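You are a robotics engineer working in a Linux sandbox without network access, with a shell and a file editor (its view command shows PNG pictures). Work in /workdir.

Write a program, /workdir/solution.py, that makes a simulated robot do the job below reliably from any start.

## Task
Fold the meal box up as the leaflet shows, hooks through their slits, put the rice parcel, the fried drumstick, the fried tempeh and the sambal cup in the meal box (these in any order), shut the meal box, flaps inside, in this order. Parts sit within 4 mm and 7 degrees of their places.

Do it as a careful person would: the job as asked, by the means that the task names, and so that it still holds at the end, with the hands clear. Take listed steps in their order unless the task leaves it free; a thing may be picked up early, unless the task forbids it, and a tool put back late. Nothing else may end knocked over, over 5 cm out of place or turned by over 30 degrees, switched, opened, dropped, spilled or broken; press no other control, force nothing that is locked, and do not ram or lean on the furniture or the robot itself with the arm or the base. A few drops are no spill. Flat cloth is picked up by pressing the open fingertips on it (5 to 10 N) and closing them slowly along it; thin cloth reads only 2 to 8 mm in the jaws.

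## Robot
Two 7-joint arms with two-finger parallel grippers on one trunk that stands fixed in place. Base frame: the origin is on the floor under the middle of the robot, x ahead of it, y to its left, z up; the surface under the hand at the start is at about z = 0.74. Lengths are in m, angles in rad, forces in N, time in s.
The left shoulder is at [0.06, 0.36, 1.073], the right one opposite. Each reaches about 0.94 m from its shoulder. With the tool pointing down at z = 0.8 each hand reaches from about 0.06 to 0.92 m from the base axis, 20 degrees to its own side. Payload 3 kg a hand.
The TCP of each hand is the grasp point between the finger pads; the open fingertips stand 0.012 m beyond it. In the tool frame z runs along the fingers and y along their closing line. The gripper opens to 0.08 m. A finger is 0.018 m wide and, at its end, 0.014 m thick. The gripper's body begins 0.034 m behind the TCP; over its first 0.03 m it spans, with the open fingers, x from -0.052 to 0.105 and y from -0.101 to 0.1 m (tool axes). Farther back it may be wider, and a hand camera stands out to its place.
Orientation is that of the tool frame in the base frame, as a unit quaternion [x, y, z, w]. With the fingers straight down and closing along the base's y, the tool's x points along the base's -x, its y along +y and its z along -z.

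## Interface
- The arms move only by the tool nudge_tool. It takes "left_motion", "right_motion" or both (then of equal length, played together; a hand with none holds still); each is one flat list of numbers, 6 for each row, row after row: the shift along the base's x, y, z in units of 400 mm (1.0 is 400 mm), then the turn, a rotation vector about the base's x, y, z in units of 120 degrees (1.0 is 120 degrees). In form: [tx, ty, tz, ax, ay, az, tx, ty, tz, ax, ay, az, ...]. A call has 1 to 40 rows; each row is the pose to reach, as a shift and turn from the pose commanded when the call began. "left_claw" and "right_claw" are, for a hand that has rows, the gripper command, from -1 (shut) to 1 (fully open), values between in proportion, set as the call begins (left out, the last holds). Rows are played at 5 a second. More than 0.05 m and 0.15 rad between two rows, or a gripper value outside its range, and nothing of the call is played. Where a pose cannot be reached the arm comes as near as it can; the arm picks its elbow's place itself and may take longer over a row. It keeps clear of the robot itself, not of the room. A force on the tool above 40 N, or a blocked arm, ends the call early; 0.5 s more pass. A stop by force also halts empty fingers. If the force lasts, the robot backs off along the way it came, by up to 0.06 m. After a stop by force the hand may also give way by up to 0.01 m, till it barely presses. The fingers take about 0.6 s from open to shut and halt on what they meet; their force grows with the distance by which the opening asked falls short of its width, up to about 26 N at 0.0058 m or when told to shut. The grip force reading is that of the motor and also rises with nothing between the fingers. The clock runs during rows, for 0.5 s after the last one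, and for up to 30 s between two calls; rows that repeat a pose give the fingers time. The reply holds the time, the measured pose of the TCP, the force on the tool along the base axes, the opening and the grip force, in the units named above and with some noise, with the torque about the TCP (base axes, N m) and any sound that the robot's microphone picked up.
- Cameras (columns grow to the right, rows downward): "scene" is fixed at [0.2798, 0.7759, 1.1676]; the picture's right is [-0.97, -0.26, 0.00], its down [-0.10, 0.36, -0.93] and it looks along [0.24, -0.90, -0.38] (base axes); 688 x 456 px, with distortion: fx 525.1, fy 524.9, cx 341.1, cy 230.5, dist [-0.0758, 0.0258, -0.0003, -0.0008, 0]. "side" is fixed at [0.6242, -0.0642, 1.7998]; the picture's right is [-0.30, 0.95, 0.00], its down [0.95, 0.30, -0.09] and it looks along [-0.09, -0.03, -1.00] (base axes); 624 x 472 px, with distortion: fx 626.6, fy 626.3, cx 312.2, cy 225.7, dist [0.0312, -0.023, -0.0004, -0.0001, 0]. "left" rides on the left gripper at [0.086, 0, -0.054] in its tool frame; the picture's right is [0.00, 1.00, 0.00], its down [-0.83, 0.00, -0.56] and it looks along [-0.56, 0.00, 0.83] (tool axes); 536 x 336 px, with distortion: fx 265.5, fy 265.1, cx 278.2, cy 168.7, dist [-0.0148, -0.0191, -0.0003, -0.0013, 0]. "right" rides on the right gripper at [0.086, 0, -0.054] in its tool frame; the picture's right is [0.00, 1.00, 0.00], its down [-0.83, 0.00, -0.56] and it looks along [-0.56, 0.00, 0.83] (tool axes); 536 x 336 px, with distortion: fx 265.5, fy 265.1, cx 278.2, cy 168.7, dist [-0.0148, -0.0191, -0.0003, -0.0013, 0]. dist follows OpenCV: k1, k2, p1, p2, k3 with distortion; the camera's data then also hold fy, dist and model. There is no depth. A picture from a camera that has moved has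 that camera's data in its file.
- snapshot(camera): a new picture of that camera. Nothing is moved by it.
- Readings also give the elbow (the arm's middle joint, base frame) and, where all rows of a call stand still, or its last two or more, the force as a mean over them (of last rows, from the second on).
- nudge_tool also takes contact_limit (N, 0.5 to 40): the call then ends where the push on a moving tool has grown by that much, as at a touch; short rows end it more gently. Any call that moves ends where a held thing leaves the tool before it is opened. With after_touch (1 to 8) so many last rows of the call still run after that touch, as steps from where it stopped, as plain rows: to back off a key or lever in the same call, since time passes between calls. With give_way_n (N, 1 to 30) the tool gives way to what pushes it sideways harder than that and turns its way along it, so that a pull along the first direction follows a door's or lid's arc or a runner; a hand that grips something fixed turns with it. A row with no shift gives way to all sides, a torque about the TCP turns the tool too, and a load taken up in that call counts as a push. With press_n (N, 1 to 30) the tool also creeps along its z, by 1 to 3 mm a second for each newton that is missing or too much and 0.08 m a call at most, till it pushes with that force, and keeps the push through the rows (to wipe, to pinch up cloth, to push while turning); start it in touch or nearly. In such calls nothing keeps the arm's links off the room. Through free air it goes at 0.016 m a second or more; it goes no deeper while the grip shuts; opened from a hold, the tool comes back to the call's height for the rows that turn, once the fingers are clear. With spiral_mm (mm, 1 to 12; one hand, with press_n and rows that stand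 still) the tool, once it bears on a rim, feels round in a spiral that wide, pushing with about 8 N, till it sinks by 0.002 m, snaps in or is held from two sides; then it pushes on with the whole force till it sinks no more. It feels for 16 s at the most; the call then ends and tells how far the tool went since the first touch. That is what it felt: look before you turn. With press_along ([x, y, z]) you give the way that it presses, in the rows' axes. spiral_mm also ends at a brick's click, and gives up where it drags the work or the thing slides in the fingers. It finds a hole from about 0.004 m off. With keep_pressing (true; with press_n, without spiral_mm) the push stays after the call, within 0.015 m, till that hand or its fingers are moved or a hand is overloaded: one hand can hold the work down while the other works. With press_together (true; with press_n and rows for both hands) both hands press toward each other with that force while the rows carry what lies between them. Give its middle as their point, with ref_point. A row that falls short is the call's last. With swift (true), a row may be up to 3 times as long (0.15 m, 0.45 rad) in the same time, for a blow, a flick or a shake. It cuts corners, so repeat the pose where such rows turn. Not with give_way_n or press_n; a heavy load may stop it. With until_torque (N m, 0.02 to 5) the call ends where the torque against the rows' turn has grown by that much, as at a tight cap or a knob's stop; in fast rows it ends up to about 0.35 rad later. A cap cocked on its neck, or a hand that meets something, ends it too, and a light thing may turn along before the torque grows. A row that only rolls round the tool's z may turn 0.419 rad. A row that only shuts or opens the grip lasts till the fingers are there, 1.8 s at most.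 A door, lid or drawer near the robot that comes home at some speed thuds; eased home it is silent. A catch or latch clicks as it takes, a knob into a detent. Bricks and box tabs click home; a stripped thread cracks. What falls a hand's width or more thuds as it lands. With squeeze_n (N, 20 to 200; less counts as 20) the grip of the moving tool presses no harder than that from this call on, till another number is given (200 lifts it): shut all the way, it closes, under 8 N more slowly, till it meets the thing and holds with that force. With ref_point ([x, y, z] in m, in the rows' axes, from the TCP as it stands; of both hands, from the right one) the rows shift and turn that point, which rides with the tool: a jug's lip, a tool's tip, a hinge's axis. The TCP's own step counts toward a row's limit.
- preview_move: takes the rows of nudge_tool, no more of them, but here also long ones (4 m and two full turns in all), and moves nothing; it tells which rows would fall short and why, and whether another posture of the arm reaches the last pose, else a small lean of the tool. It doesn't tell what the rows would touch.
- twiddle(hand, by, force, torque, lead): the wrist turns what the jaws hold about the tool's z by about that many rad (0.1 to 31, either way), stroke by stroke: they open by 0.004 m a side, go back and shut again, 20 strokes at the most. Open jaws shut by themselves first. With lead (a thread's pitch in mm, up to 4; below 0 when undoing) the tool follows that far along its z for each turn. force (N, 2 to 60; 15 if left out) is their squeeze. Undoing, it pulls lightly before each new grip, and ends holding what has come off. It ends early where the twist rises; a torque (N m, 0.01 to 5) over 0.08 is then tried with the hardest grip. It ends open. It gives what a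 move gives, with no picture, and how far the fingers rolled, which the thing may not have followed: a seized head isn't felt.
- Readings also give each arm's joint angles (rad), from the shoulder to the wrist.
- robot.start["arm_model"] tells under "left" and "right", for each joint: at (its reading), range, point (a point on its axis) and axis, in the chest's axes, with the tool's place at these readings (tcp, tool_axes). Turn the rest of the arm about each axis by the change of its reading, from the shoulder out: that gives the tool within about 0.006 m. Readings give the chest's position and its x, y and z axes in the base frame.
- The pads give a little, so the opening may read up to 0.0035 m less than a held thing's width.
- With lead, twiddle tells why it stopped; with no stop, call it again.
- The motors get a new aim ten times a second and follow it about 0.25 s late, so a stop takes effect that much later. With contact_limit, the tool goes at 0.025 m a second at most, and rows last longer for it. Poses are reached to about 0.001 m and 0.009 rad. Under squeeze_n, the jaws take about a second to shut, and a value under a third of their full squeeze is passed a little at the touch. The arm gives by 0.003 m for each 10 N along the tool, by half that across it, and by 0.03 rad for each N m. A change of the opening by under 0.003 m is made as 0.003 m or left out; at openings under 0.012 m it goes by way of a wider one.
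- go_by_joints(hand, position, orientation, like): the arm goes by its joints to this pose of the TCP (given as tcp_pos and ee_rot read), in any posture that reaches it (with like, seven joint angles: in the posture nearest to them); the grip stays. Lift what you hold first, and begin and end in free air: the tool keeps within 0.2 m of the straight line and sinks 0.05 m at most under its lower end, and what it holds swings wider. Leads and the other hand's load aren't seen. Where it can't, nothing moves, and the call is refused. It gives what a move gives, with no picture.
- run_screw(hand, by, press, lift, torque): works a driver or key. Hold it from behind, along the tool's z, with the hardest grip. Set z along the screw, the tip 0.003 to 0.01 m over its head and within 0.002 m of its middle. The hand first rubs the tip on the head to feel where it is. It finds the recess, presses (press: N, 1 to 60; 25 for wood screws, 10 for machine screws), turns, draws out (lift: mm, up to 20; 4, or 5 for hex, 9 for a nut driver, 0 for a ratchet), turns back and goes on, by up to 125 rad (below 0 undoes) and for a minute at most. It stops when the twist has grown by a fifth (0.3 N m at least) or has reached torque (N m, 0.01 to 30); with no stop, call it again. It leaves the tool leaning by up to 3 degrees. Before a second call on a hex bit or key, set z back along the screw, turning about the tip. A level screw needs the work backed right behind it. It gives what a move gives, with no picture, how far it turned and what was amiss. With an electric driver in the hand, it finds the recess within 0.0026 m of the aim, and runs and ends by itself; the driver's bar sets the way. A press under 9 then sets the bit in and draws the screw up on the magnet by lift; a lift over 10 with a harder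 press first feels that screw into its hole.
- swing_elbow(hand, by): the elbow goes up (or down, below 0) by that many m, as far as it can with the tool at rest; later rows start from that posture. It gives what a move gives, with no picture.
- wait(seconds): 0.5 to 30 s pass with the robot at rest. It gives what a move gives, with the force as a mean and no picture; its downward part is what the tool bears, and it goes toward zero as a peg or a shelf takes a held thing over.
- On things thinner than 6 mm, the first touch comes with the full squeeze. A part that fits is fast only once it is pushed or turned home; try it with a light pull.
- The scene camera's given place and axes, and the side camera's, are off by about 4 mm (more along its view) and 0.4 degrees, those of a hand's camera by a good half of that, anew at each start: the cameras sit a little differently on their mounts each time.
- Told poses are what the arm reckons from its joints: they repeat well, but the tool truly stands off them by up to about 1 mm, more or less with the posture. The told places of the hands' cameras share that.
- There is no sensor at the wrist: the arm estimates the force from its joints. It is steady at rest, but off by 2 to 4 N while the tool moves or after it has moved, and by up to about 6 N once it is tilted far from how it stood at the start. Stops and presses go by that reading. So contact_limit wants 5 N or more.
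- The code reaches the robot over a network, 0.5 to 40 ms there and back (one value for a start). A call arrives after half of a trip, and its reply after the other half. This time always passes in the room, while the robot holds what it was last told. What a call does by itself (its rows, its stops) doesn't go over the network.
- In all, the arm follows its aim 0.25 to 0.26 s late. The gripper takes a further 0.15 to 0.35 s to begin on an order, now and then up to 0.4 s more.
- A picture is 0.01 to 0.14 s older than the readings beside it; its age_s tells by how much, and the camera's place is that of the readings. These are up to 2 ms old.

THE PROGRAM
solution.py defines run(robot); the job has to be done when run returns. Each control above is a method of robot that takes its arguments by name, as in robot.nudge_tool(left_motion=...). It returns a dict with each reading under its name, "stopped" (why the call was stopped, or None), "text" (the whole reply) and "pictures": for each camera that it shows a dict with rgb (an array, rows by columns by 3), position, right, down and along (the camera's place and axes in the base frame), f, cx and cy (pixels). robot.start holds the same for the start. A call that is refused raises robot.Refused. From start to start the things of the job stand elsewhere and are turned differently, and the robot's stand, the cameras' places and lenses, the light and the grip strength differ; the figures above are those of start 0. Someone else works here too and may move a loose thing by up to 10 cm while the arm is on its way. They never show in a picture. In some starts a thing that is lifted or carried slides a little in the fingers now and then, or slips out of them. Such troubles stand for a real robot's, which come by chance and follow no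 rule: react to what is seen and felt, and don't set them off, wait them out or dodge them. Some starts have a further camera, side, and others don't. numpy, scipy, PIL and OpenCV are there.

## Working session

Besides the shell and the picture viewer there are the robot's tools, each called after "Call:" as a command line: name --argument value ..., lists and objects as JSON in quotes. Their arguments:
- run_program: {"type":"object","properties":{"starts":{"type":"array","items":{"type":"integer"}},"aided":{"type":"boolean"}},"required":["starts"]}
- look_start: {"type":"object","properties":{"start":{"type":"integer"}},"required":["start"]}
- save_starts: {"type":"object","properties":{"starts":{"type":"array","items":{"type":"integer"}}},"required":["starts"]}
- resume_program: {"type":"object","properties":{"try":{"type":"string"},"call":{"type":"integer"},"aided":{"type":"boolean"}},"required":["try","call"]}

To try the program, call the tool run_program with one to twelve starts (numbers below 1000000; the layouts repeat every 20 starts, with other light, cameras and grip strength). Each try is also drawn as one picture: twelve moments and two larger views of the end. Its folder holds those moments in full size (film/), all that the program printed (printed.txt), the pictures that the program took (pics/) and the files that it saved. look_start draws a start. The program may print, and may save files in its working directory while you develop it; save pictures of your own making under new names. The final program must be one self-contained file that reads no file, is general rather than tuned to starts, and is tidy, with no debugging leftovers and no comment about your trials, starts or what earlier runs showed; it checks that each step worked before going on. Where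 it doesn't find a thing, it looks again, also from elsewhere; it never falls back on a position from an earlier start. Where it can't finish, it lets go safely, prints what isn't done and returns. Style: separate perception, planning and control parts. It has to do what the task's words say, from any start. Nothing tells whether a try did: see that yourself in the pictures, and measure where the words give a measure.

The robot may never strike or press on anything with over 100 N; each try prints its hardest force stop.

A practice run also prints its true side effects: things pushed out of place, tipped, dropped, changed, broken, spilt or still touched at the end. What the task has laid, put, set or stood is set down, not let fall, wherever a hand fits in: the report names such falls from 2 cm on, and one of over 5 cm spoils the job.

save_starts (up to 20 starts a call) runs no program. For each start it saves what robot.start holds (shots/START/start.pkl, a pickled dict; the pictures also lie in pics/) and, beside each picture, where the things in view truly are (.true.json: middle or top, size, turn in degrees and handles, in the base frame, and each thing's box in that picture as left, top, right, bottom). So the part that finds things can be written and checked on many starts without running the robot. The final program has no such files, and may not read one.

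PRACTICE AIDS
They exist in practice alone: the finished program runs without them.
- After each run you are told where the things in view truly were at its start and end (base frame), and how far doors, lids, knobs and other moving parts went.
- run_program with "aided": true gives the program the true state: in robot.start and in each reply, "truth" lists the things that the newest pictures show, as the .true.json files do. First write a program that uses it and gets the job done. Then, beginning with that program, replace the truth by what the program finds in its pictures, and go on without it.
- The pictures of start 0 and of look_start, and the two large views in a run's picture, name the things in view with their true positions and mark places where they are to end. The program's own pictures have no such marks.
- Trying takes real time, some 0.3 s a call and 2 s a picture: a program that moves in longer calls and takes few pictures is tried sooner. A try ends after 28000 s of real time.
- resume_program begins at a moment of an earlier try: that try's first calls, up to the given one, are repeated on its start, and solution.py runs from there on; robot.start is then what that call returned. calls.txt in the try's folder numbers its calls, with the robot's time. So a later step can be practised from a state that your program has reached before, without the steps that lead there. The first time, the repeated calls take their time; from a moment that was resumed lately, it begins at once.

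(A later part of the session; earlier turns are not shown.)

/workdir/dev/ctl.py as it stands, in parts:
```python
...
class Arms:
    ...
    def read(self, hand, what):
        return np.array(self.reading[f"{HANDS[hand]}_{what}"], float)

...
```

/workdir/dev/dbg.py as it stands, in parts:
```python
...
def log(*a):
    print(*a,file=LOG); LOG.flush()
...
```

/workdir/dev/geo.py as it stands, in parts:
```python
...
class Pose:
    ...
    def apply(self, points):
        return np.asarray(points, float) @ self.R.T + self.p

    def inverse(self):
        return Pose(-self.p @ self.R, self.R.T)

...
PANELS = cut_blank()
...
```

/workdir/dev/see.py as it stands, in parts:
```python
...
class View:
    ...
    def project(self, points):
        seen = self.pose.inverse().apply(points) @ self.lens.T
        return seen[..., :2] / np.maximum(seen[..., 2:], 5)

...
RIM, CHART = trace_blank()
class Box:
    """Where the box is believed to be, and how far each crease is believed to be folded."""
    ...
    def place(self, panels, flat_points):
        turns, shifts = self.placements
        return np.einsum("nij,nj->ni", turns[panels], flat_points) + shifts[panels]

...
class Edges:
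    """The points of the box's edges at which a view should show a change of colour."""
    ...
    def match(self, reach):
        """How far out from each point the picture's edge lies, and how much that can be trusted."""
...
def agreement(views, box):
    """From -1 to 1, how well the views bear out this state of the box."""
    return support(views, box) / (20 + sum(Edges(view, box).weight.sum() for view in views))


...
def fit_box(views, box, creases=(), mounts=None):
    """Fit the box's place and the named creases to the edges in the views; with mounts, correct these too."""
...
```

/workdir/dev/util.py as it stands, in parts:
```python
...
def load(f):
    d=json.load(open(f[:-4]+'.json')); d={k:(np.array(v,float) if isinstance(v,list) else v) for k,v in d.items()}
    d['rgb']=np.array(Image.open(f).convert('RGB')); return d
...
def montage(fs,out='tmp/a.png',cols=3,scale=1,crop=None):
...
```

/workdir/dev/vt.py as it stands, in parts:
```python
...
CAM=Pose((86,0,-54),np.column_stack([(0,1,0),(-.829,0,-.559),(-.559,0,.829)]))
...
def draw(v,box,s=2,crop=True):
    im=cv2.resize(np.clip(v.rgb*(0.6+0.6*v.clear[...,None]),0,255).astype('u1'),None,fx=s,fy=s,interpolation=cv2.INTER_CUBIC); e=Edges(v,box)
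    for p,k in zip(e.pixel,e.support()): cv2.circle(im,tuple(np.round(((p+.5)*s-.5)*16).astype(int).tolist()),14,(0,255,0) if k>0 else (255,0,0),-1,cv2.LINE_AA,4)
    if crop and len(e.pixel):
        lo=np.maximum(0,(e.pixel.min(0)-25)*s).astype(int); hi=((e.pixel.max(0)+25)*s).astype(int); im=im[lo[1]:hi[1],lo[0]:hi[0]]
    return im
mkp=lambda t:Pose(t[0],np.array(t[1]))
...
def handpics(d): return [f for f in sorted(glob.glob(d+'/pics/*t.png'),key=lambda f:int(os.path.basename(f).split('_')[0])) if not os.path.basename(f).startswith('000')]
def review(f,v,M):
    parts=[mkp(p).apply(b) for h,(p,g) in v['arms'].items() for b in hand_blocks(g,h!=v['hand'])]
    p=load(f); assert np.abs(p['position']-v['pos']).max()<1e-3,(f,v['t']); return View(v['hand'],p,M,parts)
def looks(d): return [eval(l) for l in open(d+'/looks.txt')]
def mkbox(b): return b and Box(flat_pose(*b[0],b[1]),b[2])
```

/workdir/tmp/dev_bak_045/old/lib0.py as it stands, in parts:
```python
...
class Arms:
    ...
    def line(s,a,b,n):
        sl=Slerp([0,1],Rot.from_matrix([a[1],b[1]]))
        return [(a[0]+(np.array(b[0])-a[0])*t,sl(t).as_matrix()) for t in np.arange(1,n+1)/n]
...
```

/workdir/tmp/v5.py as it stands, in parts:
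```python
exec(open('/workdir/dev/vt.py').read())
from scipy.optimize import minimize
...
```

```bash
cd /workdir && dev/L | cut -c1-220 | sed -n 1,235p
```

```text
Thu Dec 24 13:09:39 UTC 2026
== /workdir/runs/046_start2
== 0 find the blank and the table's edge 1.1
LOOK2 4.1 lr [575.3 -93.5] -97.6 a0.84 err[0.2 2.4] -0.6 
edge [(318, 0.67), (358, 0.67), (400, 0.54), (438, 1.0), (440, 1.0), (442, 1.0)]
goal 442 [557.   0. 740.]
== 1 slide the blank to the table's edge 4.1
LOOK3 12.2 r [576.2 -94.7] -96.7 a0.42 err[1.2 3.4] 0.7 
LOOK5 46.0 lr [550.5  -5.7] 160.9 a0.81 err[-2.9  0.8] -0.1 
== 1 slide the blank to the table's edge 46.0
LOOK6 51.8 r [547.8  -4.9] 160.6 a0.73 err[-0.1  0.9] -0.7 
LOOK8 72.4 lr [562.9  -1.1] 91.3 a0.67 err[-0.1 -2.9] 0.3 
== 2 calibrate the cameras 72.4
LOOK9 75.3 l [559.    0.5] 91.4 a0.85 err[1.5 1. ] 0.3 
LOOK10 81.3 l [562.    2.2] 91.3 a0.27 err[ 3.2 -2.1] 0.2 
LOOK11 85.3 l [559.4   2.8] 91.3 a0.51 err[3.8 0.5] 0.2 
LOOK12 87.8 l [560.1   2. ] 91.8 a0.77 err[ 3.  -0.2] 0.7 
LOOK13 92.5 r [563.1  -0.8] 91.6 a0.81 err[ 0.1 -3.1] 0.5 
LOOK14 98.6 r [561.3  -1.4] 91.0 a0.67 err[-0.4 -1.3] -0.1 
LOOK15 102.6 r [560.3   0.7] 91.0 a0.27 err[ 1.6 -0.3] -0.1 
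LOOK16 105.0 r [562.9  -0.5] 91.1 a0.74 err[ 0.4 -3. ] 0.0 
LOOK16 105.0 llllrrrr [559.5  -0.6] 91.1 a0.77 err[0.4 0.5] 0.0 
== 3 fold up the left wall 106.9
LOOK17 113.9 l [559.6  -0.1] 91.1 a0.88 err[-0.1  1.4] -0.0 
caught up 0.4 aim 0.4 du -1.3 121.4 l[ 2.7 -0.8 -0.3] F[ 5. -1. -0.] | [ 0. -1.  1.] -0 t0 
prised 124.3 l[ 2.1 -1.1  1.6] F[ 4. -0.  2.] | [ 0. -1.  1.] -0 t0 RW=43
top 129.8 l[ 0.5 -0.1  0.4] F[-0. -1.  0.] | [ 0. -1.  1.] -0 t0 RW=167.5
settled [-0.7, 0.22, 1.03, 2.32, -0.05, 0.65, -1.2] -> [-0.038, 0.126, 0.375, 2.313, 0.188, 0.66, -1.37] 136.1 l[-0.2 -0.4  0.3] F[-1. -0. -0.] r[ 0.6 -1.1  8.6] F[-4.  3. 19.] | [ 0. -1.  1.] -0 t0 RW=91.1
LOOK18 136.1 l [560.1   0.3] 91.0 a0.82 err[0.3 0.8] -0.1 RW=89/91
== 4 fold up the right wall 136.1
LOOK19 142.7 r [561.2   0.1] 90.8 a0.69 err[ 1.1 -0.2] -0.3 
caught up 0.4 aim 0.4 du 0.5 149.2 r[-4.5 -0.   0.5] F[-10.  -1.  -0.] | [-1. -1.  1.] 0 t0 
caught up 0.4 aim -0.1 du 0.5 151.5 r[-4.5  0.1  0.3] F[-10.  -1.   1.] | [-1. -1.  1.] 0 t0 
prised 154.5 r[-1.4  0.   1.1] F[-4. -0.  1.] | [-1. -1.  1.] 0 t0 LW=45.2
top 160.1 r[0.3 0.6 0.2] F[-1.  0. -1.] | [-1. -1.  1.] 0 t0 LW=168.3
LOOK20 165.5 r [562.2  -1.1] 90.8 a0.66 err[-0.1 -0.2] -0.3 LW=89/92
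== 5 fold the front right hook 165.5
LOOK21 169.1 r [563.   -2.7] 90.8 a0.67 err[-0.7  0. ] -0.3 
caught up 0.3 aim 0.3 du -1.4 175.2 r[-2.6 -0.7 -0.4] F[-6. -2.  0.] | [ 1. -1.  1.] 0 t0 LW=91.5
hook 179.0 r[-0.1 -0.4  0.8] F[-2. -1.  0.] | [ 2. -1.  1.] 0 t0 FLH=172
LOOK22 181.5 r [564.2  -2.3] 91.1 a0.70 err[-0.3 -0.2] -0.5 FLH=74/-0
== 6 fold the back right hook 181.5
caught up 0.2 aim 0.2 du -0.3 187.7 r[-3.7 -0.6  0. ] F[-10.   2.   4.] | [0. 0. 1.] -0 t0 
hook 191.4 r[ 0.1 -0.6  1.1] F[-1. -0.  3.] | [1. 0. 1.] -0 t0 BLH=172
LOOK23 194.0 r [564.8  -2.2] 90.6 a0.71 err[-1.2 -0.8] -0.6 BLH=73/-0 FLH=74/-0
== 7 crease the right wing 194.0
LOOK24 197.7 r [564.5  -2.1] 90.7 a0.76 err[-1.1 -0.5] -0.4 BLH=73/-0 FLH=74/-0
top 205.5 r[-0.2 -0.3 -0.1] F[-3.  2. -1.] | [0. 0. 1.] 0 t0 BLH=88.3 LID=-0.8 LWG=74.9 RWG=1.5
LOOK25 208.4 r [565.1  -1.8] 90.5 a0.74 err[ 0.2 -0.1] -0.1 LWG=32/0 BLH=73/-0 FLH=74/-0
== 8 bend the back right tab 208.4
caught up 0.2 aim 0.2 du 0.6 212.9 r[-4.6 -0.4 -0.1] F[-13.   0.   1.] | [-0.  0.  1.] 0 t0 BLH=150.8 LID=0.4 LWG=35.2
prised 215.8 r[ 0.2  0.1 -0.3] F[-3. -1. -2.] | [-0.  0.  1.] 0 t0 BLH=88.5 BLT=86.7
tab 217.2 r[ 0.6  0.3 -0.2] F[-1.  1. -1.] | [-0.  0.  1.] 0 t0 BLT=126.7
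LOOK26 220.4 r [565.1  -2.9] 90.6 a0.72 err[-0.9 -0.1] -0.0 LWG=32/0 BLT=62/0 BLH=73/-0 FLH=74/-0
== 9 fold the front left hook 220.4
LOOK27 226.7 l [564.2  -3.3] 90.2 a0.52 err[-2.3  0.8] -0.9 
caught up 0.4 aim 0.4 du 2.4 234.1 l[ 6.4 -1.7  0.4] F[10. -4.  0.] | [ 2. -2.  1.] 1 t0 BLT=62.6 FLH=88.1 FRH=1.6
hook 238.0 l[-0.5 -0.3  1.1] F[-0. -1.  2.] | [ 2. -2.  1.] 1 t0 FRH=172
LOOK28 240.7 l [565.7  -0.4] 90.9 a0.81 err[0.6 0.3] 0.2 FRH=71/-0
== 10 fold the back left hook 240.7
caught up 0.3 aim 0.3 du -0.8 246.9 l[ 3.2 -0.1  0.3] F[7. 1. 1.] | [-1. -0.  1.] 0 t0 
hook 250.6 l[-0.   0.   1.2] F[-1.  0.  2.] | [-1. -0.  1.] 0 t0 BRH=172
settled [-0.35, 0.17, 0.68, 2.29, 0.09, 0.66, -1.31] -> [0.007, 0.141, 0.326, 2.286, 0.192, 0.674, -1.377] 254.6 l[-0.4 -0.4  0.3] F[-2. -1. -1.] r[ 0.9 -2.5  8.5] F[-4.  1. 18.] | [-1. -0.  1.] 0 t0 
LOOK29 254.6 l [565.8   1.7] 90.3 a0.50 err[2.7 0.2] -0.9 BRH=70/-0 FRH=71/-0
== 11 crease the left wing 254.6
LOOK30 258.7 l [564.2  -2.8] 90.2 a0.59 err[-1.8  1.9] -0.9 BRH=70/-0 FRH=71/-0
top 266.7 l[0.6 0.2 0.3] F[ 2. -1.  1.] | [ 3. -3.  1.] 1 t0 BRH=88 LID=-1.2 RWG=71.1
LOOK31 269.8 l
SETBACK the box is not to be seen
LOOK33 282.0 lr [565.3  -2.3] 91.0 a0.66 err[-2.3  1.7] -0.1 RWG=33/1 BRH=70/-0 FRH=71/-0
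LOOK35 285.8 lr [566.2  -1. ] 90.8 a0.76 err[-1.   0.8] -0.3 RWG=32/1
== 12 bend the back left tab 285.8
LOOK36 290.6 l [567.7   0.8] 91.4 a0.77 err[ 0.8 -0.7] 0.2 RWG=32/1
caught up 0.3 aim 0.3 du -1.2 295.8 l[ 2.8  0.4 -0.2] F[ 8.  1. -0.] | [-1.  1.  1.] -0 t0 BRH=146 LID=0.4 RWG=33.3
prised 298.8 l[-0.3 -0.  -0.3] F[ 1. -1. -1.] | [-1. -0.  1.] -0 t0 BRH=88.2 BRT=84.5
tab 300.1 l[ 0.1 -0.3  0. ] F[ 0.  1. -0.] | [-1. -0.  1.] -0 t0 BRT=123.1
LOOK37 303.5 l [568.    0.2] 90.9 a0.68 err[0.2 0. ] -0.2 RWG=32/1 BRT=67/0
== 13 hook in the front left corner 303.5
caught up 0.4 aim 0.4 du -2.4 312.4 l[ 0.5 -1.6  1.3] F[-1. -7. -0.] | [-0. -0.  1.] 0 t0 FRH=88.5
caught up 0.4 aim -0.4 du -2.4 314.8 l[ 0.1 -1.6  0.3] F[-2. -5. -1.] | [-0. -0.  1.] 0 t0 
prised 317.7 l[ 0.9 -1.9  1.4] F[ 0. -6.  1.] | [1. 1. 1.] 1 t0 FW=42
   !! heard: click
deeper 0 324.5 l[ 0.9 -0.4  0. ] F[ 4. -2.  0.] r[ 0.6 -0.9  8.5] F[-3.  3. 19.] | [1. 1. 1.] 1 t0 FRT=88.1 FW=88.5
LOOK39 330.1 lr [567.    0.3] 91.4 a0.62 err[0.3 0. ] -0.2 RWG=32/1 FRT=79/88 FW=89/0
== 13 hook in the front left corner RETRY 330.1
LOOK40 335.2 l [568.7   1.9] 92.0 a0.43 err[ 0.9 -0.7] 0.4 RWG=32/1 FRT=79/88
deeper 0 345.8 l[-0.1 -0.3  0. ] F[ 1. -2. -1.] r[ 0.5 -1.1  8.4] F[-4.  4. 18.] | [-1.  1.  1.] -0 t0 FW=90.5
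deeper 1 346.5 l[ 0.7 -0.2  0. ] F[ 2. -2. -1.] r[ 0.5 -1.1  8.4] F[-4.  4. 19.] | [-1.  1.  1.] -0 t0 
deeper 2 347.3 l[ 1.2 -0.5  0. ] F[ 4. -1. -1.] r[ 0.5 -1.1  8.4] F[-4.  4. 18.] | [-1. -0.  1.] -0 t0 
deeper 3 348.0 l[ 2.  -0.6  0. ] F[ 4. -3. -1.] r[ 0.5 -1.2  8.4] F[-4.  4. 18.] | [-1. -0.  1.] -0 t0 
deeper 4 348.7 l[ 1.7 -0.6  0. ] F[ 5. -2. -1.] r[ 0.4 -1.2  8.4] F[-4.  4. 19.] | [-1. -0.  1.] -1 t0 FRT=90.7
LOOK42 354.9 lr [568.1   0.7] 91.3 a0.64 err[-0.3 -0.1] 0.2 RWG=32/1 FRT=94/91 FW=88/88
== 14 hook in the front right corner 354.9
LOOK43 360.5 r [568.9  -0.1] 91.2 a0.69 err[-1.1  0.2] 0.1 
   !! heard: click
deeper 0 367.7 r[-1.3  0.5  0.1] F[-3. -0. -1.] l[-0.8 -1.1  8.6] F[ 1.  3. 21.] | [ 0. -0.  1.] -0 t0 BRT=60.9 FLT=88.5
LOOK45 373.2 lr [568.8   0.5] 91.1 a0.65 err[0.5 0.2] -0.0 FRT=95/91 FW=91/90 FLT=86/88
== 15 hook in the back left corner 373.2
pinched 1.10 381.1 r[-0.4  0.7 -0.5] F[-2.  0. -0.] | [ 1. -0.  1.] -0 t0 LW=90.7
tipped 385.0 r[-0.8  0.8  0.7] F[-2. -2.  0.] | [ 1. 62. 60.] 1 t91 BW=90.5
   !! heard: click
deeper 0 388.8 l[ 0.4  0.2 -1. ] F[ 1. -1.  0.] r[-0.7  0.6  0.6] F[-2. -0.  2.] | [ 1. 61. 60.] 1 t91 BRT=89.4
LOOK47 401.7 lr [570.    0.9] 91.4 a0.54 err[-0.1 -2. ] -0.4 LID=2/0 BW=88/-0 BRT=77/89
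== 15 hook in the back left corner RETRY 401.7
pinched 1.30 411.0 r[-0.5  0.1  0.3] F[-3.  1. -0.] | [1. 2. 2.] -0 t1 
tipped 414.9 r[-0.3  1.8  3.8] F[-2.  0. 11.] | [ 2. 62. 60.] 1 t92 LID=1.8
deeper 0 418.8 l[ 0.9 -0.3 -0.3] F[-0. -1. -1.] r[-0.3  1.6  3.8] F[-3.  0. 11.] | [ 1. 61. 60.] 1 t92 
deeper 1 419.5 l[ 1.2 -0.1  0.3] F[ 2. -2. -1.] r[-0.5  1.6  3.8] F[-3. -0. 10.] | [ 1. 61. 60.] 1 t92 BRT=90.7
deeper 2 420.3 l[ 1.7 -0.8 -0.3] F[ 3. -2. -1.] r[-0.6  1.7  3.8] F[-3.  1. 11.] | [ 1. 61. 60.] 1 t92 
deeper 3 421.0 l[ 2.4 -0.7  0. ] F[ 3. -2. -1.] r[-1.   1.7  3.6] F[-4.  1. 11.] | [ 1. 61. 60.] 1 t92 
deeper 4 421.7 l[ 2.7 -0.8  0.1] F[ 5. -3. -2.] r[-1.6  1.8  3.7] F[-5.  1. 11.] | [-0. 61. 60.] 1 t92 
LOOK49 435.8 lr [567.5   1.3] 91.9 a0.59 err[ 0.2 -1.5] 0.2 LID=2/0 BW=89/-0 BRT=86/91
== 16 hook in the back right corner 435.8
pinched 0.90 441.8 l[-0.3 -0.1 -0.4] F[-1. -0.  1.] | [-0. -0.  1.] 0 t0 LID=0.2
LOOK50 441.8 r [570.   -0.4] 91.9 a0.50 err[-1.5 -2. ] 0.1 
deeper 0 446.2 r[-0.8  0.4 -0.3] F[-2.  0. -1.] l[-0.3 -0.1 -0.4] F[ 1.  1. -0.] | [1. 2. 1.] 0 t0 BLT=87.3
   !! heard: click
deeper 1 447.0 r[-0.8  0.7 -0.2] F[-3.  0. -1.] l[-0.2 -0.1 -0.4] F[ 1.  1. -0.] | [1. 2. 1.] 0 t0 BLT=88.1
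LOOK52 453.8 lr [567.2   0.8] 93.1 a0.41 err[-0.2  0.8] 1.4 BRT=86/91 FRT=94/90 BLT=89/88 FLT=85/88
== 17 turn the box round 453.8
pinched 1.10 464.3 l[-0.3  0.  -0.4] F[-1. -1.  1.] | [-1. -3.  2.] -0 t1 
LOOK54 477.6 lr
SETBACK the box is not to be seen
LOOK56 489.4 lr [541.7   0. ] -90.8 a0.57 err[1.  1.7] -0.8 
== 18 put the rice parcel in the box 489.4
LOOK58 490.6 lr [542.6   0.4] -90.7 a0.49 err[0.6 2.6] -0.7 
  food58 parcel err[628.7 480.3   0. ] 18 0.51t 0.45t
  food58 parcel err[-3.7  2.4  0. ] -0 0.82t 0.44
  food59 parcel err[ 0.8 -0.5  0. ] -3 0.88t 0.40
  food60 parcel err[ 0.7 -0.7  0. ] -2 0.88t 0.40
grasp 50.5 52.2 7.4
LOOK61 506.8 r
SETBACK the box is not to be seen
LOOK62 517.4 r [540.4   0.8] -90.1 a0.41 err[0.2 0.4] -0.1 
  food62 parcel err[300.2 400.4  -4. ] 47 0.44 0.44
  stock
== 18 put the rice parcel in the box RETRY 517.4
LOOK64 521.9 lr [541.3  -0.4] -90.9 a0.60 err[1.4 1.3] -0.9 
  food64 parcel err[619.6 491.4   0. ] 17 0.50t 0.45t
  food64 parcel err[-2.8  2.1  0. ] -4 0.83t 0.47
  food65 parcel err[ 0.  -0.8  0. ] -2 0.89t 0.39
  food66 parcel err[ 0. -1.  0.] 0 0.88t 0.39
grasp 50.5 52.1 6.9
LOOK67 537.7 r [541.3   1.1] -90.6 a0.34 err[-0.1  1.3] -0.6 
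  held nominal err[-1.3 -0.9 -0.4] 1 0.12 seen err[-8.9  2.  -0.4] -16 0.33 tilt 0 gap 52.1
spot [29.  4. 26.] 0
down -0.3 gap 52.1 542.9 r[ 0.  -0.8 -0.3] F[ 2.  0. -2.] | [ 0. -1.  1.] 1 t0 
shoved 550.7 r[-0.1 -0.3 -0.2] F[ 2. -0. -2.] | [ 0. -0.  1.] 1 t0 LID=-1.5
LOOK68 554.1 r
SETBACK the box is not to be seen
LOOK70 562.7 lr [543.5   0.4] -90.6 a0.38 err[0.6 2.5] -0.6 LID=2/-2
== 19 put the fried drumstick in the box 562.7
LOOK72 567.8 lr [542.1  -0.3] -90.8 a0.42 err[1.3 1.1] -0.8 LID=2/-2
  food72 mstick err[ 1.3 -4.9  0. ] -1 0.81t 0.50t
  food72 mstick
  food73 mstick err[-1.3 -2.2  0. ] 0 0.90t 0.51t
  food74 mstick err[-1.7 -1.2  0. ] -1 0.91t 0.48t
grasp 37.5 39.5 7.2
LOOK75 586.1 l
SETBACK the box is not to be seen
   !! stopped in row 3 (left hand): the force on the tool changed by as much as was asked; the commanded pose now lies on the row's line, as far along as th
LOOK76 596.4 l [ 503.1 -100.4] -87.0 a0.38 err[-0.7 -2.9] 0.8 LID=2/-2
  food76 parcel err[ 1.2  2.7 -1. ] 3 0.68
  food76 mstick
  stock parcel [38. 15.] 174 err[ 1.2  2.7 -1. ] 3 t0;
== 19 put the fried drumstick in the box RETRY 596.4
pinched 1.10 605.9 r[0.2 0.3 0.1] F[ 1.  0. -1.] | [-1.  2.  1.] 0 t0 LID=-0.7 RW=89.7
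settled [1.36, 0.15, -0.88, 2.16, 0.36, 0.84, -1.31] -> [0.246, 0.091, 0.265, 2.18, 0.183, 0.796, -1.187] 616.4 l[-0.5  0.3  0. ] F[ 1.  0. -0.] r[-0.2 -0.7  0. ] F[ 2. -0. -2.] | [-1.  1.  1.] 0 t0 
LOOK78 616.4 lr [547.5 -98. ] -89.5 a0.23 err[-1.   4.5] 0.5 
LOOK80 620.8 lr [ 543.8 -100. ] -91.5 a0.43 err[1.  0.8] -1.5 
  food80 mstick err[ 1.6 -3.4  0. ] 4 0.80t 0.51t
  food80 mstick
  food81 mstick err[-0.4 -1.7  0. ] -1 0.91t 0.52t
  food82 mstick err[-0.9 -1.7  0. ] -1 0.92t 0.48t
grasp 37.5 39.5 7.8
LOOK83 638.7 l
SETBACK the box is not to be seen
LOOK84 648.7 l [541.6 -96.9] -90.5 a0.31 err[-2.1 -1.4] -0.5 
  food84 parcel err[ 2.1  0.8 -1. ] -1 0.70
  food84 mstick
  stock parcel [41. 17.] 171 err[ 2.1  0.8 -1. ] -1 t0;
== 19 put the fried drumstick in the box RETRY 648.7
LOOK86 655.3 lr [541.9 -99.9] -90.9 a0.45 err[ 0.9 -1.1] -0.9 
  food86 mstick err[ 1.1 -2.9  0. ] 3 0.82t 0.52t
  food86 mstick
  food87 mstick err[-1.1 -1.8  0. ] -0 0.90t 0.51t
  food88 mstick err[-1.1 -1.8  0. ] -1 0.92t 0.48t
grasp 37.5 39.5 7.7
LOOK89 673.8 l
SETBACK the box is not to be seen
LOOK90 683.8 l [541.6 -97.5] -90.5 a0.33 err[-1.5 -1.4] -0.5 
  food90 parcel err[ 1.9  1.2 -1. ] 0 0.69
  food90 mstick
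  stock parcel [40. 17.] 171 err[ 1.9  1.2 -1. ] 0 t0;
== 19 put the fried drumstick in the box RETRY 683.8
LOOK92 690.0 lr [ 544.4 -100.2] -91.0 a0.50 err[1.2 1.4] -1.0 
  food92 mstick err[ 2.  -2.6  0. ] 3 0.81t 0.51t
  food92 mstick
  food93 mstick err[-0.7 -1.4  0. ] -1 0.90t 0.51t
  food94 mstick err[-0.7 -1.9  0. ] -1 0.91t 0.47t
grasp 37.5 39.5 8.2
LOOK95 709.1 l
SETBACK the box is not to be seen
LOOK96 718.8 l [541.9 -97.4] -91.1 a0.32 err[-1.6 -1.1] -1.1 
  food96 parcel err[ 1.8  1.3 -1. ] 2 0.69
  food96 mstick
  stock parcel [40. 17.] 174 err[ 1.8  1.3 -1. ] 2 t0;
== 19 put the fried drumstick in the box RETRY 718.8
LOOK98 725.2 lr [ 543.1 -100.2] -91.6 a0.48 err[1.2 0.1] -1.6 
  food98 mstick err[ 1.6 -4.1  0. ] 1 0.82t 0.51t
  food98 mstick
  food99 mstick err[-1.2 -0.1  0. ] 0 0.90t 0.51t
  food100 mstick err[-1.2 -1.4  0. ] -1 0.91t 0.48t
grasp 37.5 39.5 7.9
LOOK101 743.8 l
SETBACK the box is not to be seen
   !! stopped in row 3 (left hand): the force on the tool changed by as much as was asked; the commanded pose now lies on the row's line, as far along as th
LOOK102 753.9 l
SETBACK the box is not to be seen
LOOK104 765.5 lr [ 542.6 -100.6] -92.1 a0.52 err[ 1.6 -0.4] -2.1 
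END 774.0 LID=-0.7 TF=-0 RW=89.8 RWG=33.2 BW=90.3 BRT=90.3 BRH=88.1 FRT=90.3 FRH=88.5 LW=91.2 LWG=35 FW=89.9 BLT=88 BLH=88.3 FLT=88 FLH=88
```

```bash
cd /workdir && cat > tmp/w1.py <<'E'
exec(open('/workdir/dev/vt.py').read())
trace_edge=trace_food=lambda *a:None
d='/workdir/runs/046_start2'; L=looks(d); P=handpics(d); print(len(P),len(L))
def index(d):
    "look number (count of views so far) -> (rec, files)"
    out={}; P=handpics(d); n=0; seen=[]
    for r in looks(d):
        fs=[]
        for v in r['views']:
            if v not in seen: seen.append(v)
            fs.append(P[seen.index(v)])
        out[len(seen) if len(seen) not in out else -len(seen)]=(r,fs)
    return out
I=index(d)
ims=[]
for k in (31,54,61,68,75,83):
    r,fs=I[k]; M={h:mkp(m) for h,m in r['mounts'].items()}
    V=[review(f,v,M) for f,v in zip(fs,r['views'])]
    T=mkbox(r['true']); B=mkbox(r['prior']); T=Box(T.frame,B.angles)
    print(k,B.frame.p,B.frame.yaw,T.frame.p,T.frame.yaw,agreement(V,B),agreement(V,T),agreement(V,fit_box(V,T)))
    ims.append(draw(V[0],T,1,False))
montage(ims,'/workdir/tmp/a.png',cols=3)
E
python3 tmp/w1.py
```

```text
104 68
31 [564.2  -2.8 740. ] 90.21800737827634 [567.   0. 740.] 91.11661027054006 0.5120130057547734 0.7643760937765719 0.32160884043007093
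54 [542.    0.8 740. ] -90.0 [540.   1. 740.] -90.0 0.4720995353501047 0.49058595200230415 0.4789773816997305Traceback (most recent call last):
  File "/workdir/tmp/w1.py", line 17, in <module>
    r,fs=I[k]; M={h:mkp(m) for h,m in r['mounts'].items()}
         ~^^^
KeyError: 61
```

View /workdir/tmp/a.png

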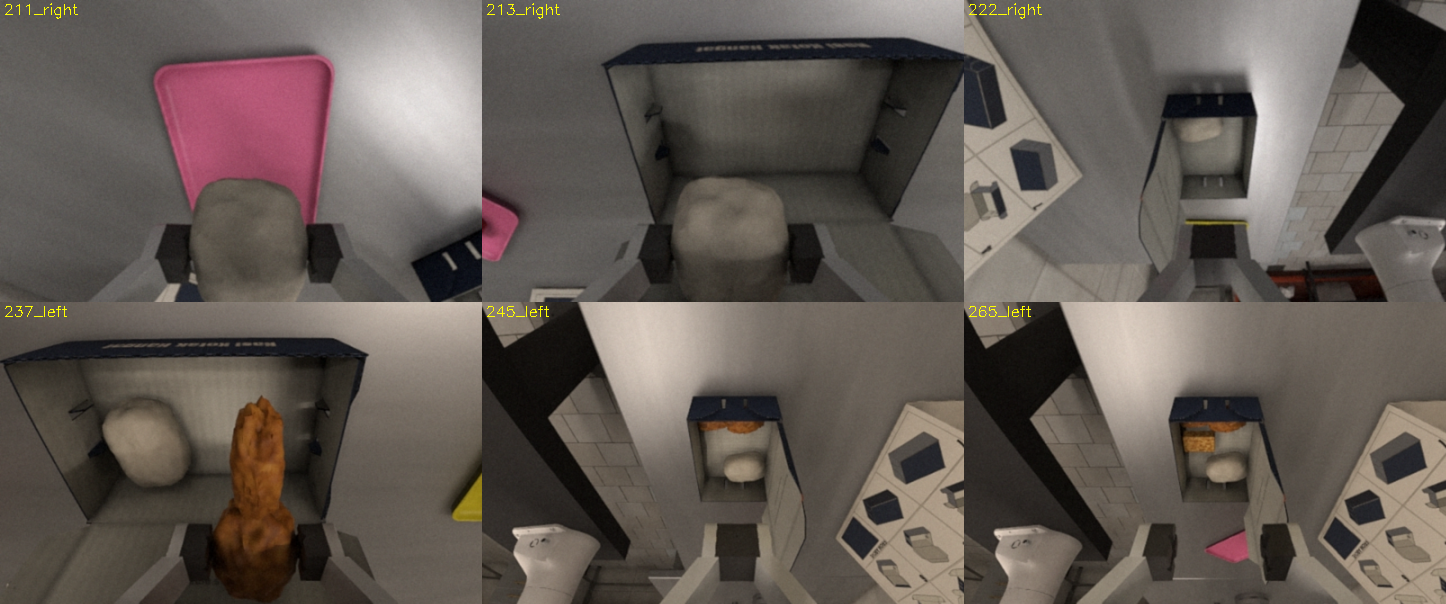

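```bash
cd /workdir && cat >> dev/vt.py <<'E'
trace_edge=trace_food=lambda *a:None
def index(d):
    "look number -> (record, picture files); the calibration's is negative"
    out={}; P=handpics(d); ns=[int(l.split()[0][4:]) for l in open(d+'/log.txt') if l.startswith('LOOK')]
    for n,r in zip(ns,looks(d)):
        out[n if len(r['views'])<4 else -n]=(r,P[n-len(r['views']):n])
    return out
def getlook(I,k):
    r,fs=I[k]; M={h:mkp(m) for h,m in r['mounts'].items()}
    return [review(f,v,M) for f,v in zip(fs,r['views'])],mkbox(r['prior']),mkbox(r.get('true')),r['scans']
E
cat > tmp/w1.py <<'E'
exec(open('/workdir/dev/vt.py').read())
I=index('/workdir/runs/046_start2')
ims=[]
for k in (31,54,61,68,75,83):
    V,B,T,S=getlook(I,k); T=Box(T.frame,B.angles); F=fit_box(V,T)
    print(k,B.frame.p,B.frame.yaw,T.frame.p,T.frame.yaw,F.frame.p,F.frame.yaw,agreement(V,B),agreement(V,T),agreement(V,F))
    ims.append(draw(V[0],T,1,False))
montage(ims,'/workdir/tmp/a.png',cols=3)
E
python3 tmp/w1.py
```

```text
31 [564.2  -2.8 740. ] 90.21800737827634 [567.   0. 740.] 91.11661027054006 [569.7   0.4 740. ] 91.30932983326896 0.5120130057547734 0.7643760937765719 0.32160884043007093
54 [542.    0.8 740. ] -90.0 [540.   1. 740.] -90.0 [540.1   0.5 740. ] -90.13481927860431 0.4720995353501047 0.49058595200230415 0.4789773816997305
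61 [542.6   0.4 740. ] -90.69571064280089 [540.   1. 740.] -90.0 [540.2  -2.6 740. ] -90.19250454214497 -0.3044490071613186 0.13901726959579516 0.12138681776555703
68 [541.3   1.1 740. ] -90.59001691537686 [541.   1. 740.] -90.0 [542.6   3.2 740. ] -90.8939642587488 0.30579546504995325 0.24434564546446716 0.25607067440545267
75 [542.1  -0.3 740. ] -90.83891818518565 [541.   1. 740.] -90.0 [537.9   3.4 740. ] -90.67623329404718 -0.771991064941005 -0.5021560494449894 -0.07046912010241166
83 [ 543.8 -100.   740. ] -91.53124484037723 [543. -99. 740.] -90.0 [542.5 -97.  740. ] -90.11526718148518 -0.6429524354827855 -0.3217762144274277 -0.12908776965241983
```

View /workdir/tmp/a.png

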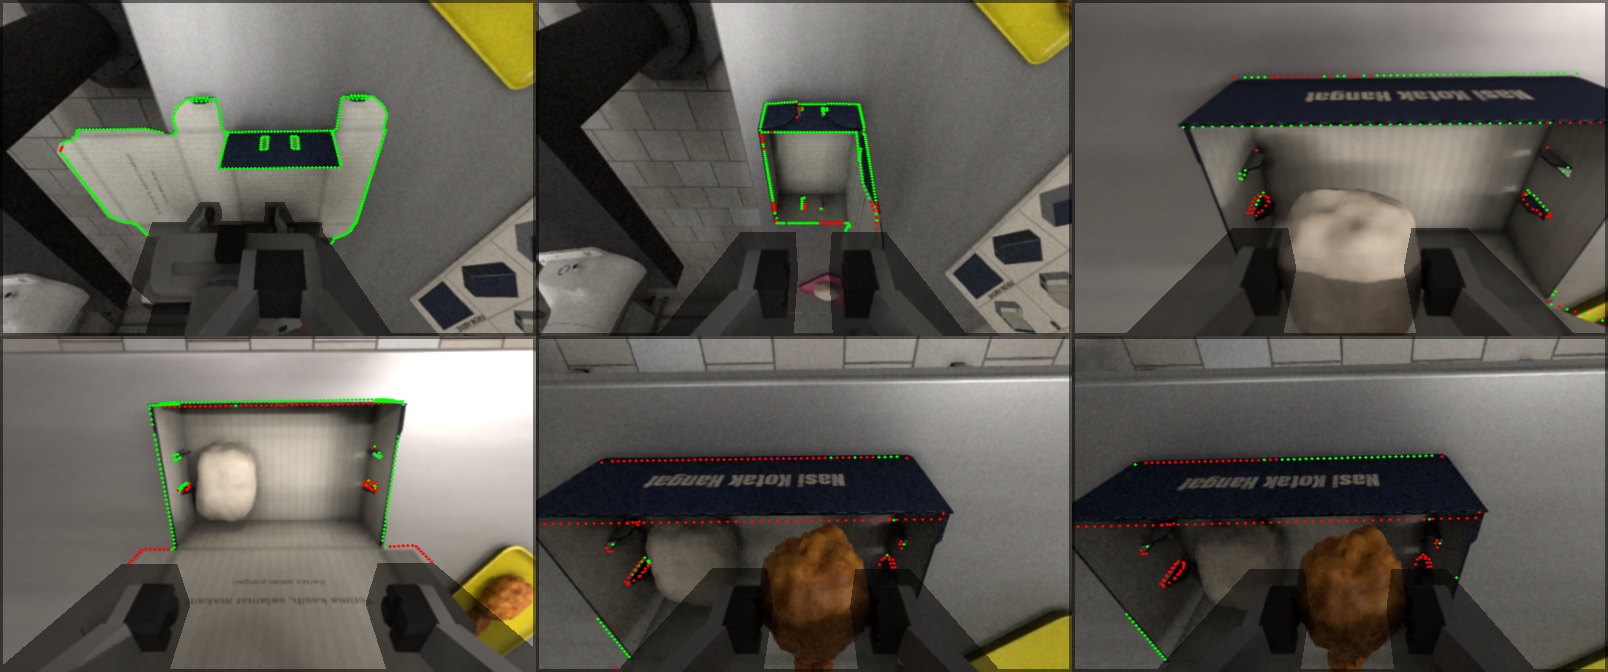

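```bash
cd /workdir && cat > tmp/w2.py <<'E'
exec(open('/workdir/dev/vt.py').read())
I=index('/workdir/runs/046_start2')
V,B,T,S=getlook(I,31); T=Box(T.frame,B.angles); print(S,{k:round(v) for k,v in B.angles.items() if v})
print({h:(m.p,np.degrees(Rotation.from_matrix(m.R).as_rotvec())*10) for h,m in V[0].mounts.items()})
v=V[0]; e=Edges(v,T); s=4
im=cv2.resize(np.clip(v.rgb*(0.6+0.6*v.clear[...,None]),0,255).astype('u1'),None,fx=s,fy=s,interpolation=cv2.INTER_CUBIC)
o,t=e.match(5)
for p,n,oo,tt in zip(e.pixel,e.normal,o,t):
    f=lambda q:tuple(np.round(((q+.5)*s-.5)*16).astype(int).tolist())
    cv2.line(im,f(p),f(p+n*oo),(255,0,0),1,cv2.LINE_AA,4); cv2.circle(im,f(p),14,(0,int(255*tt),0),-1,cv2.LINE_AA,4)
Image.fromarray(im[340:1050,200:1620]).save('/workdir/tmp/a.png')
E
python3 tmp/w2.py
```

```text
{('wing', 1): (0, 60)} {('side', 1): 89, ('wing', 1): 34, ('hook', 1, -1): 71, ('hook', 1, 1): 70, ('side', -1): 89, ('wing', -1): 32, ('hook', -1, -1): 74, ('tab', -1, 1): 62, ('hook', -1, 1): 73}
{1: (array([ 1.2, -1. , -1. ]), array([-1.7, -1.4, -1.4])), -1: (array([1.3, 1. , 1. ]), array([ 1.9, -1.1,  0.8]))}
```

View /workdir/tmp/a.png

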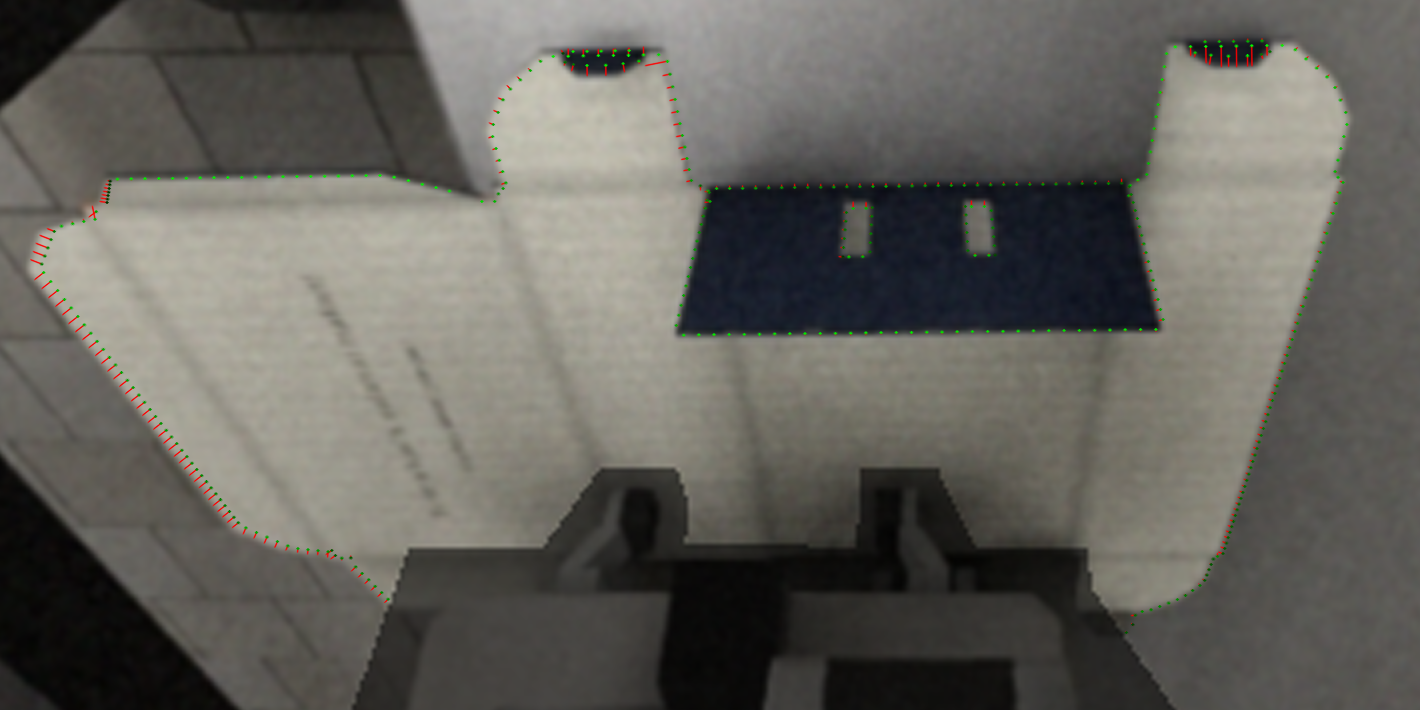

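```bash
cd /workdir && cat > tmp/w3.py <<'E'
exec(open('/workdir/dev/vt.py').read())
from collections import defaultdict
names=list(PANELS)
def resid(V,B,acc):
    for v in V:
        e=Edges(v,B); o,t=e.match(3)
        idx=[np.argmin(np.abs(RIM[:,1:3]-f[:2]).sum(1)+1000*(RIM[:,0]!=p)) for f,p in zip(e.flat,e.panel)]
        out=np.insert(RIM[idx,3:],2,0,axis=1)
        g=np.sum((v.project(B.place(e.panel,e.flat+out))-e.pixel)*e.normal,axis=1)
        for i,oo,tt,gg in zip(idx,o,t,g):
            if tt>.3 and gg>.4: acc[(names[int(RIM[i,0])],tuple(np.round(RIM[i,3:],2)+0),round(float(RIM[i,1:3]@RIM[i,3:])))].append(oo/gg)
A=[]
for d in glob.glob('/workdir/runs/04[56]*'):
    I=index(d); k=[k for k in I if k<0][0]; V,B,T,S=getlook(I,k); B=mkbox(I[k][0]['box'])
    acc=defaultdict(list); resid(V,B,acc); A.append(acc)
np.set_printoptions(legacy='1.25')
for k in sorted(A[-1],key=str): print(k,*[f'{np.median(a[k]):5.1f}' for a in A if a[k]])
E
python3 tmp/w3.py
```

```text
('lid', (-1.0, 0.0), 86)   0.4   0.3   0.7   0.2   0.6
('lid', (0.0, 1.0), 230)   1.2  -0.4   0.4  -0.6   0.3
('lid', (1.0, 0.0), 86)   0.9   1.1  -0.6   1.0   0.0
('tuck', (-0.67, 0.74), 235)   0.7   1.7   0.7  -0.5   0.7
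('tuck', (-0.98, 0.2), 127)  -0.2   0.6   1.1   1.2   0.4
('tuck', (0.0, 1.0), 258)   0.2   0.3   0.2  -0.3   0.0
('tuck', (0.67, 0.74), 235)   0.4   1.1   0.6   0.6   0.3
('tuck', (0.98, 0.2), 127)   0.8   1.0   0.0   0.7  -0.1
(('hook', -1, -1), (-0.68, -0.73), 155)   0.7   0.3   0.5   0.1   1.0
(('hook', -1, -1), (-0.68, 0.73), 43)  -0.2  -0.4  -0.4   0.4  -0.3
(('hook', -1, -1), (-1.0, 0.0), 142)   0.8   0.4   0.5   0.9   0.7
(('hook', -1, -1), (0.0, -1.0), 87)  -0.3  -0.4  -0.0  -0.6   0.2
(('hook', -1, -1), (0.0, 1.0), -66)  -0.9  -0.7  -0.8  -0.9  -1.0
(('hook', -1, 1), (-0.68, -0.73), 43)  -0.2  -0.3  -0.4  -0.3   0.2
(('hook', -1, 1), (-0.68, 0.73), 155)  -0.1   0.1  -0.2  -0.2   0.4
(('hook', -1, 1), (-1.0, 0.0), 142)   0.1   0.1   0.1   0.2   0.4
(('hook', -1, 1), (0.0, -1.0), -66)   0.1  -1.0  -0.9  -0.7  -0.6
(('hook', -1, 1), (0.0, 1.0), 87)  -0.1  -0.6  -0.6  -1.7  -0.4
(('hook', 1, -1), (0.0, -1.0), 87)   0.1  -0.7   0.0  -0.5  -0.3
(('hook', 1, -1), (0.0, 1.0), -66)  -0.8  -0.8   0.2  -1.0  -1.3
(('hook', 1, -1), (0.68, -0.73), 155)   0.3   0.0   0.7   0.0   0.2
(('hook', 1, -1), (0.68, 0.73), 43)   0.1  -0.4  -0.1  -0.4  -0.7
(('hook', 1, -1), (1.0, 0.0), 142)   0.7   0.0   0.3   0.5  -0.1
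(('hook', 1, 1), (0.0, -1.0), -66)  -0.8  -0.3  -1.1   0.8  -0.8
(('hook', 1, 1), (0.0, 1.0), 87)  -0.5  -1.2  -1.4  -0.2  -1.1
(('hook', 1, 1), (0.68, -0.73), 43)   0.0  -0.3  -0.5   0.3  -0.5
(('hook', 1, 1), (0.68, 0.73), 155)   0.5  -0.5  -1.9  -0.5  -1.0
(('hook', 1, 1), (1.0, 0.0), 142)   0.3   0.3  -0.3   0.8   0.1
(('side', -1), (-1.0, 0.0), 146)  -0.2  -0.3  -0.2  -0.0  -0.2
(('side', -1), (-1.0, 0.0), 96)  -0.7  -0.7  -0.8  -0.8  -0.6
(('side', -1), (0.0, -1.0), -20)  -0.2   0.1  -0.3  -0.7  -0.1
(('side', -1), (0.0, -1.0), 12)   0.0   0.2  -0.2  -0.6   0.0
(('side', -1), (0.0, -1.0), 58)   0.1  -0.1  -0.2  -0.4   0.2
(('side', -1), (0.0, 1.0), -20)  -0.3  -0.5  -0.6   0.2  -0.1
(('side', -1), (0.0, 1.0), 12)  -0.2  -0.3  -0.3   0.4   0.2
(('side', -1), (0.0, 1.0), 58)  -0.1  -0.2   0.0  -0.5  -0.1
(('side', -1), (1.0, 0.0), -119)   0.0  -0.0   0.3   0.3   0.2
(('side', 1), (-1.0, 0.0), -119)   0.4   0.3   0.3   0.2   0.4
(('side', 1), (0.0, -1.0), -20)  -0.1  -0.0  -0.2  -0.0   0.1
(('side', 1), (0.0, -1.0), 12)   0.0   0.3   0.4  -0.5   0.1
(('side', 1), (0.0, -1.0), 58)   0.7   0.1   0.2  -0.6  -0.4
(('side', 1), (0.0, 1.0), -20)  -1.2  -0.6  -0.1   0.4  -0.0
(('side', 1), (0.0, 1.0), 12)  -0.2  -0.2   0.2  -0.2  -0.1
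(('side', 1), (0.0, 1.0), 58)   0.1  -0.6  -0.4   0.4   0.1
(('side', 1), (1.0, 0.0), 146)  -0.1  -0.5  -0.5  -0.0  -0.6
(('side', 1), (1.0, 0.0), 96)  -0.6  -0.6  -0.7  -0.3  -0.8
(('tab', -1, -1), (-0.05, -1.0), 118)   0.6   0.6   0.5   0.5   0.9
(('tab', -1, -1), (-0.54, -0.84), 153)   0.8   0.6   0.7   0.6   1.2
(('tab', -1, -1), (-0.78, -0.62), 159)   1.1   0.8   1.2   0.9   1.0
(('tab', -1, -1), (-1.0, 0.0), 130)   0.7  -0.0   0.3   0.2   0.4
(('tab', -1, -1), (0.0, 1.0), -62)  -0.8  -0.9  -0.4  -0.1  -0.8
(('tab', -1, 1), (-0.05, 1.0), 118)   0.0   0.3   0.4  -0.1   0.9
(('tab', -1, 1), (-0.54, 0.84), 153)   0.1   0.3   0.3  -0.8   0.8
(('tab', -1, 1), (-0.78, 0.62), 159)   0.3   0.7   0.4  -0.7   1.0
(('tab', -1, 1), (-1.0, 0.0), 130)   0.1  -0.1  -0.1  -0.6   0.3
(('tab', -1, 1), (0.0, -1.0), -62)  -0.6  -0.6  -0.9  -0.8  -0.4
(('tab', 1, -1), (0.0, 1.0), -62)  -0.5  -0.9  -0.4  -0.5  -0.5
(('tab', 1, -1), (0.05, -1.0), 118)   0.9   0.7   0.9   0.6   0.6
(('tab', 1, -1), (0.54, -0.84), 153)   0.7   0.6   0.9   0.5   0.7
(('tab', 1, -1), (0.78, -0.62), 159)   1.0   0.3   1.1   1.3   0.9
(('tab', 1, -1), (1.0, 0.0), 130)   0.8  -0.3   0.6   0.6   0.2
(('tab', 1, 1), (0.0, -1.0), -62)  -0.5  -0.2  -0.4  -0.2  -0.6
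(('tab', 1, 1), (0.05, 1.0), 118)   0.5   0.8  -0.6   0.4   0.5
(('tab', 1, 1), (0.54, 0.84), 153)   0.8   0.1   0.4   1.2   1.0
(('tab', 1, 1), (0.78, 0.62), 159)   0.9   0.4   0.5   0.8   0.6
(('tab', 1, 1), (1.0, 0.0), 130)   0.2   0.2  -0.2   0.7   0.3
(('wall', -1), (-1.0, 0.0), 90)  -0.3  -0.7  -0.8  -1.4  -0.4
(('wall', -1), (0.0, -1.0), 116)   0.0  -0.3  -0.2  -0.7  -0.2
(('wall', -1), (1.0, 0.0), 90)  -0.2  -0.4  -0.6  -0.4  -0.6
(('wall', 1), (-1.0, 0.0), 90)  -0.6  -0.8  -0.3  -1.0  -0.3
(('wall', 1), (0.0, 1.0), 116)   0.6  -0.4   0.1   0.4   0.3
(('wall', 1), (1.0, 0.0), 90)  -0.9  -0.3  -0.4  -0.2  -0.1
(('wing', -1), (-0.63, 0.77), 230)  -0.1  -0.1  -0.3   1.3  -0.0
(('wing', -1), (-0.65, -0.76), -33)  -1.1  -1.4  -0.5  -1.8  -1.2
(('wing', -1), (-1.0, 0.0), 108)  -0.8  -0.5  -0.4  -0.3  -1.1
(('wing', 1), (0.63, 0.77), 230)  -2.8  -0.0  -0.2  -0.6  -0.8
(('wing', 1), (0.65, -0.76), -33)  -1.0  -1.0  -0.9   0.3  -1.1
(('wing', 1), (1.0, 0.0), 108)  -0.7  -0.1  -0.9  -0.1  -0.9
```

```bash
cd /workdir && cat > tmp/w4.py <<'E'
exec(open('/workdir/dev/vt.py').read())
I=index('/workdir/runs/046_start2')
for k in list(range(9,32))+[36,37]:
    if k not in I: continue
    V,B,T,S=getlook(I,k); r,fs=I[k]; p=load(fs[0]); T=Box(T.frame,B.angles)
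    M={h:mkp(m) for h,m in I[17][0]['mounts'].items()}; V[0].mounts=M
    F=fit_box(V,T); print(k,p.get('age_s'),f'{agreement(V,T):.2f} {agreement(V,F):.2f}',T.frame.inverse().apply(F.frame.p)[:2], (V[0].told@CAM.inverse()).p-r['views'][0]['arms'][V[0].hand][0][0])
E
python3 tmp/w4.py
```

```text
9 0.047 0.77 0.86 [1.1 1.6] [-0.2  0.4  0.5]
10 0.026 0.68 0.68 [0.4 0.9] [-0.7  0.7  0.3]
11 0.04 0.75 0.76 [0.1 0.8] [-0.4 -0.3  0.5]
12 0.054 0.91 0.91 [0.9 0.6] [-0.7  0.   0.6]
13 0.043 0.80 0.87 [-1.5 -1.2] [ 1.3 -0.8  1. ]
14 0.032 0.59 0.45 [-0.8 -2.2] [-0.1 -0.8  1.1]
15 0.036 0.54 0.55 [0.9 0.5] [ 0.4 -0.2  1.4]
16 0.03 0.83 0.82 [0.2 0.1] [ 0.2 -0.3  1.4]
17 0.028 0.83 0.88 [0.2 1.3] [-0.6  0.1  0.5]
18 0.031 0.79 0.82 [0.9 0.8] [-0.8 -0.   0.5]
19 0.04 0.70 0.71 [ 0.2 -0.3] [ 0.3 -0.3  1.3]
20 0.038 0.66 0.66 [-0.9 -0.1] [0.7 0.2 1.2]
21 0.03 0.68 0.69 [-0.3 -0.3] [ 0.6 -0.2  1.4]
22 0.027 0.68 0.70 [-0.1 -0.8] [ 0.5 -0.1  1.3]
23 0.047 0.69 0.71 [-1.  -1.2] [ 0.7 -0.4  1.3]
24 0.031 0.73 0.76 [-0.8 -0.5] [ 0.8 -0.4  1.3]
25 0.042 0.74 0.74 [-0.4 -0.1] [ 0.5 -0.4  1.2]
26 0.047 0.71 0.72 [-0.9 -0.2] [ 0.5 -0.1  1.2]
27 0.028 0.79 0.80 [-0.2  0.5] [-0.6 -0.1  0.5]
28 0.031 0.79 0.81 [0.5 0.5] [-0.5 -0.2  0.7]
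29 0.044 0.80 0.18 [ 4.2 -0.5] [-0.6 -0.4  0.6]
30 0.024 0.78 0.74 [-0.7  1.7] [-0.8 -0.2  0.7]
31 0.041 0.76 0.32 [ 0.3 -2.8] [-0.6  0.1  0.6]
36 0.028 0.81 0.67 [ 1.3 -1.6] [-0.8 -0.   0.5]
37 0.03 0.76 0.71 [ 1.1 -0.8] [-0.6  0.1  0.4]
```

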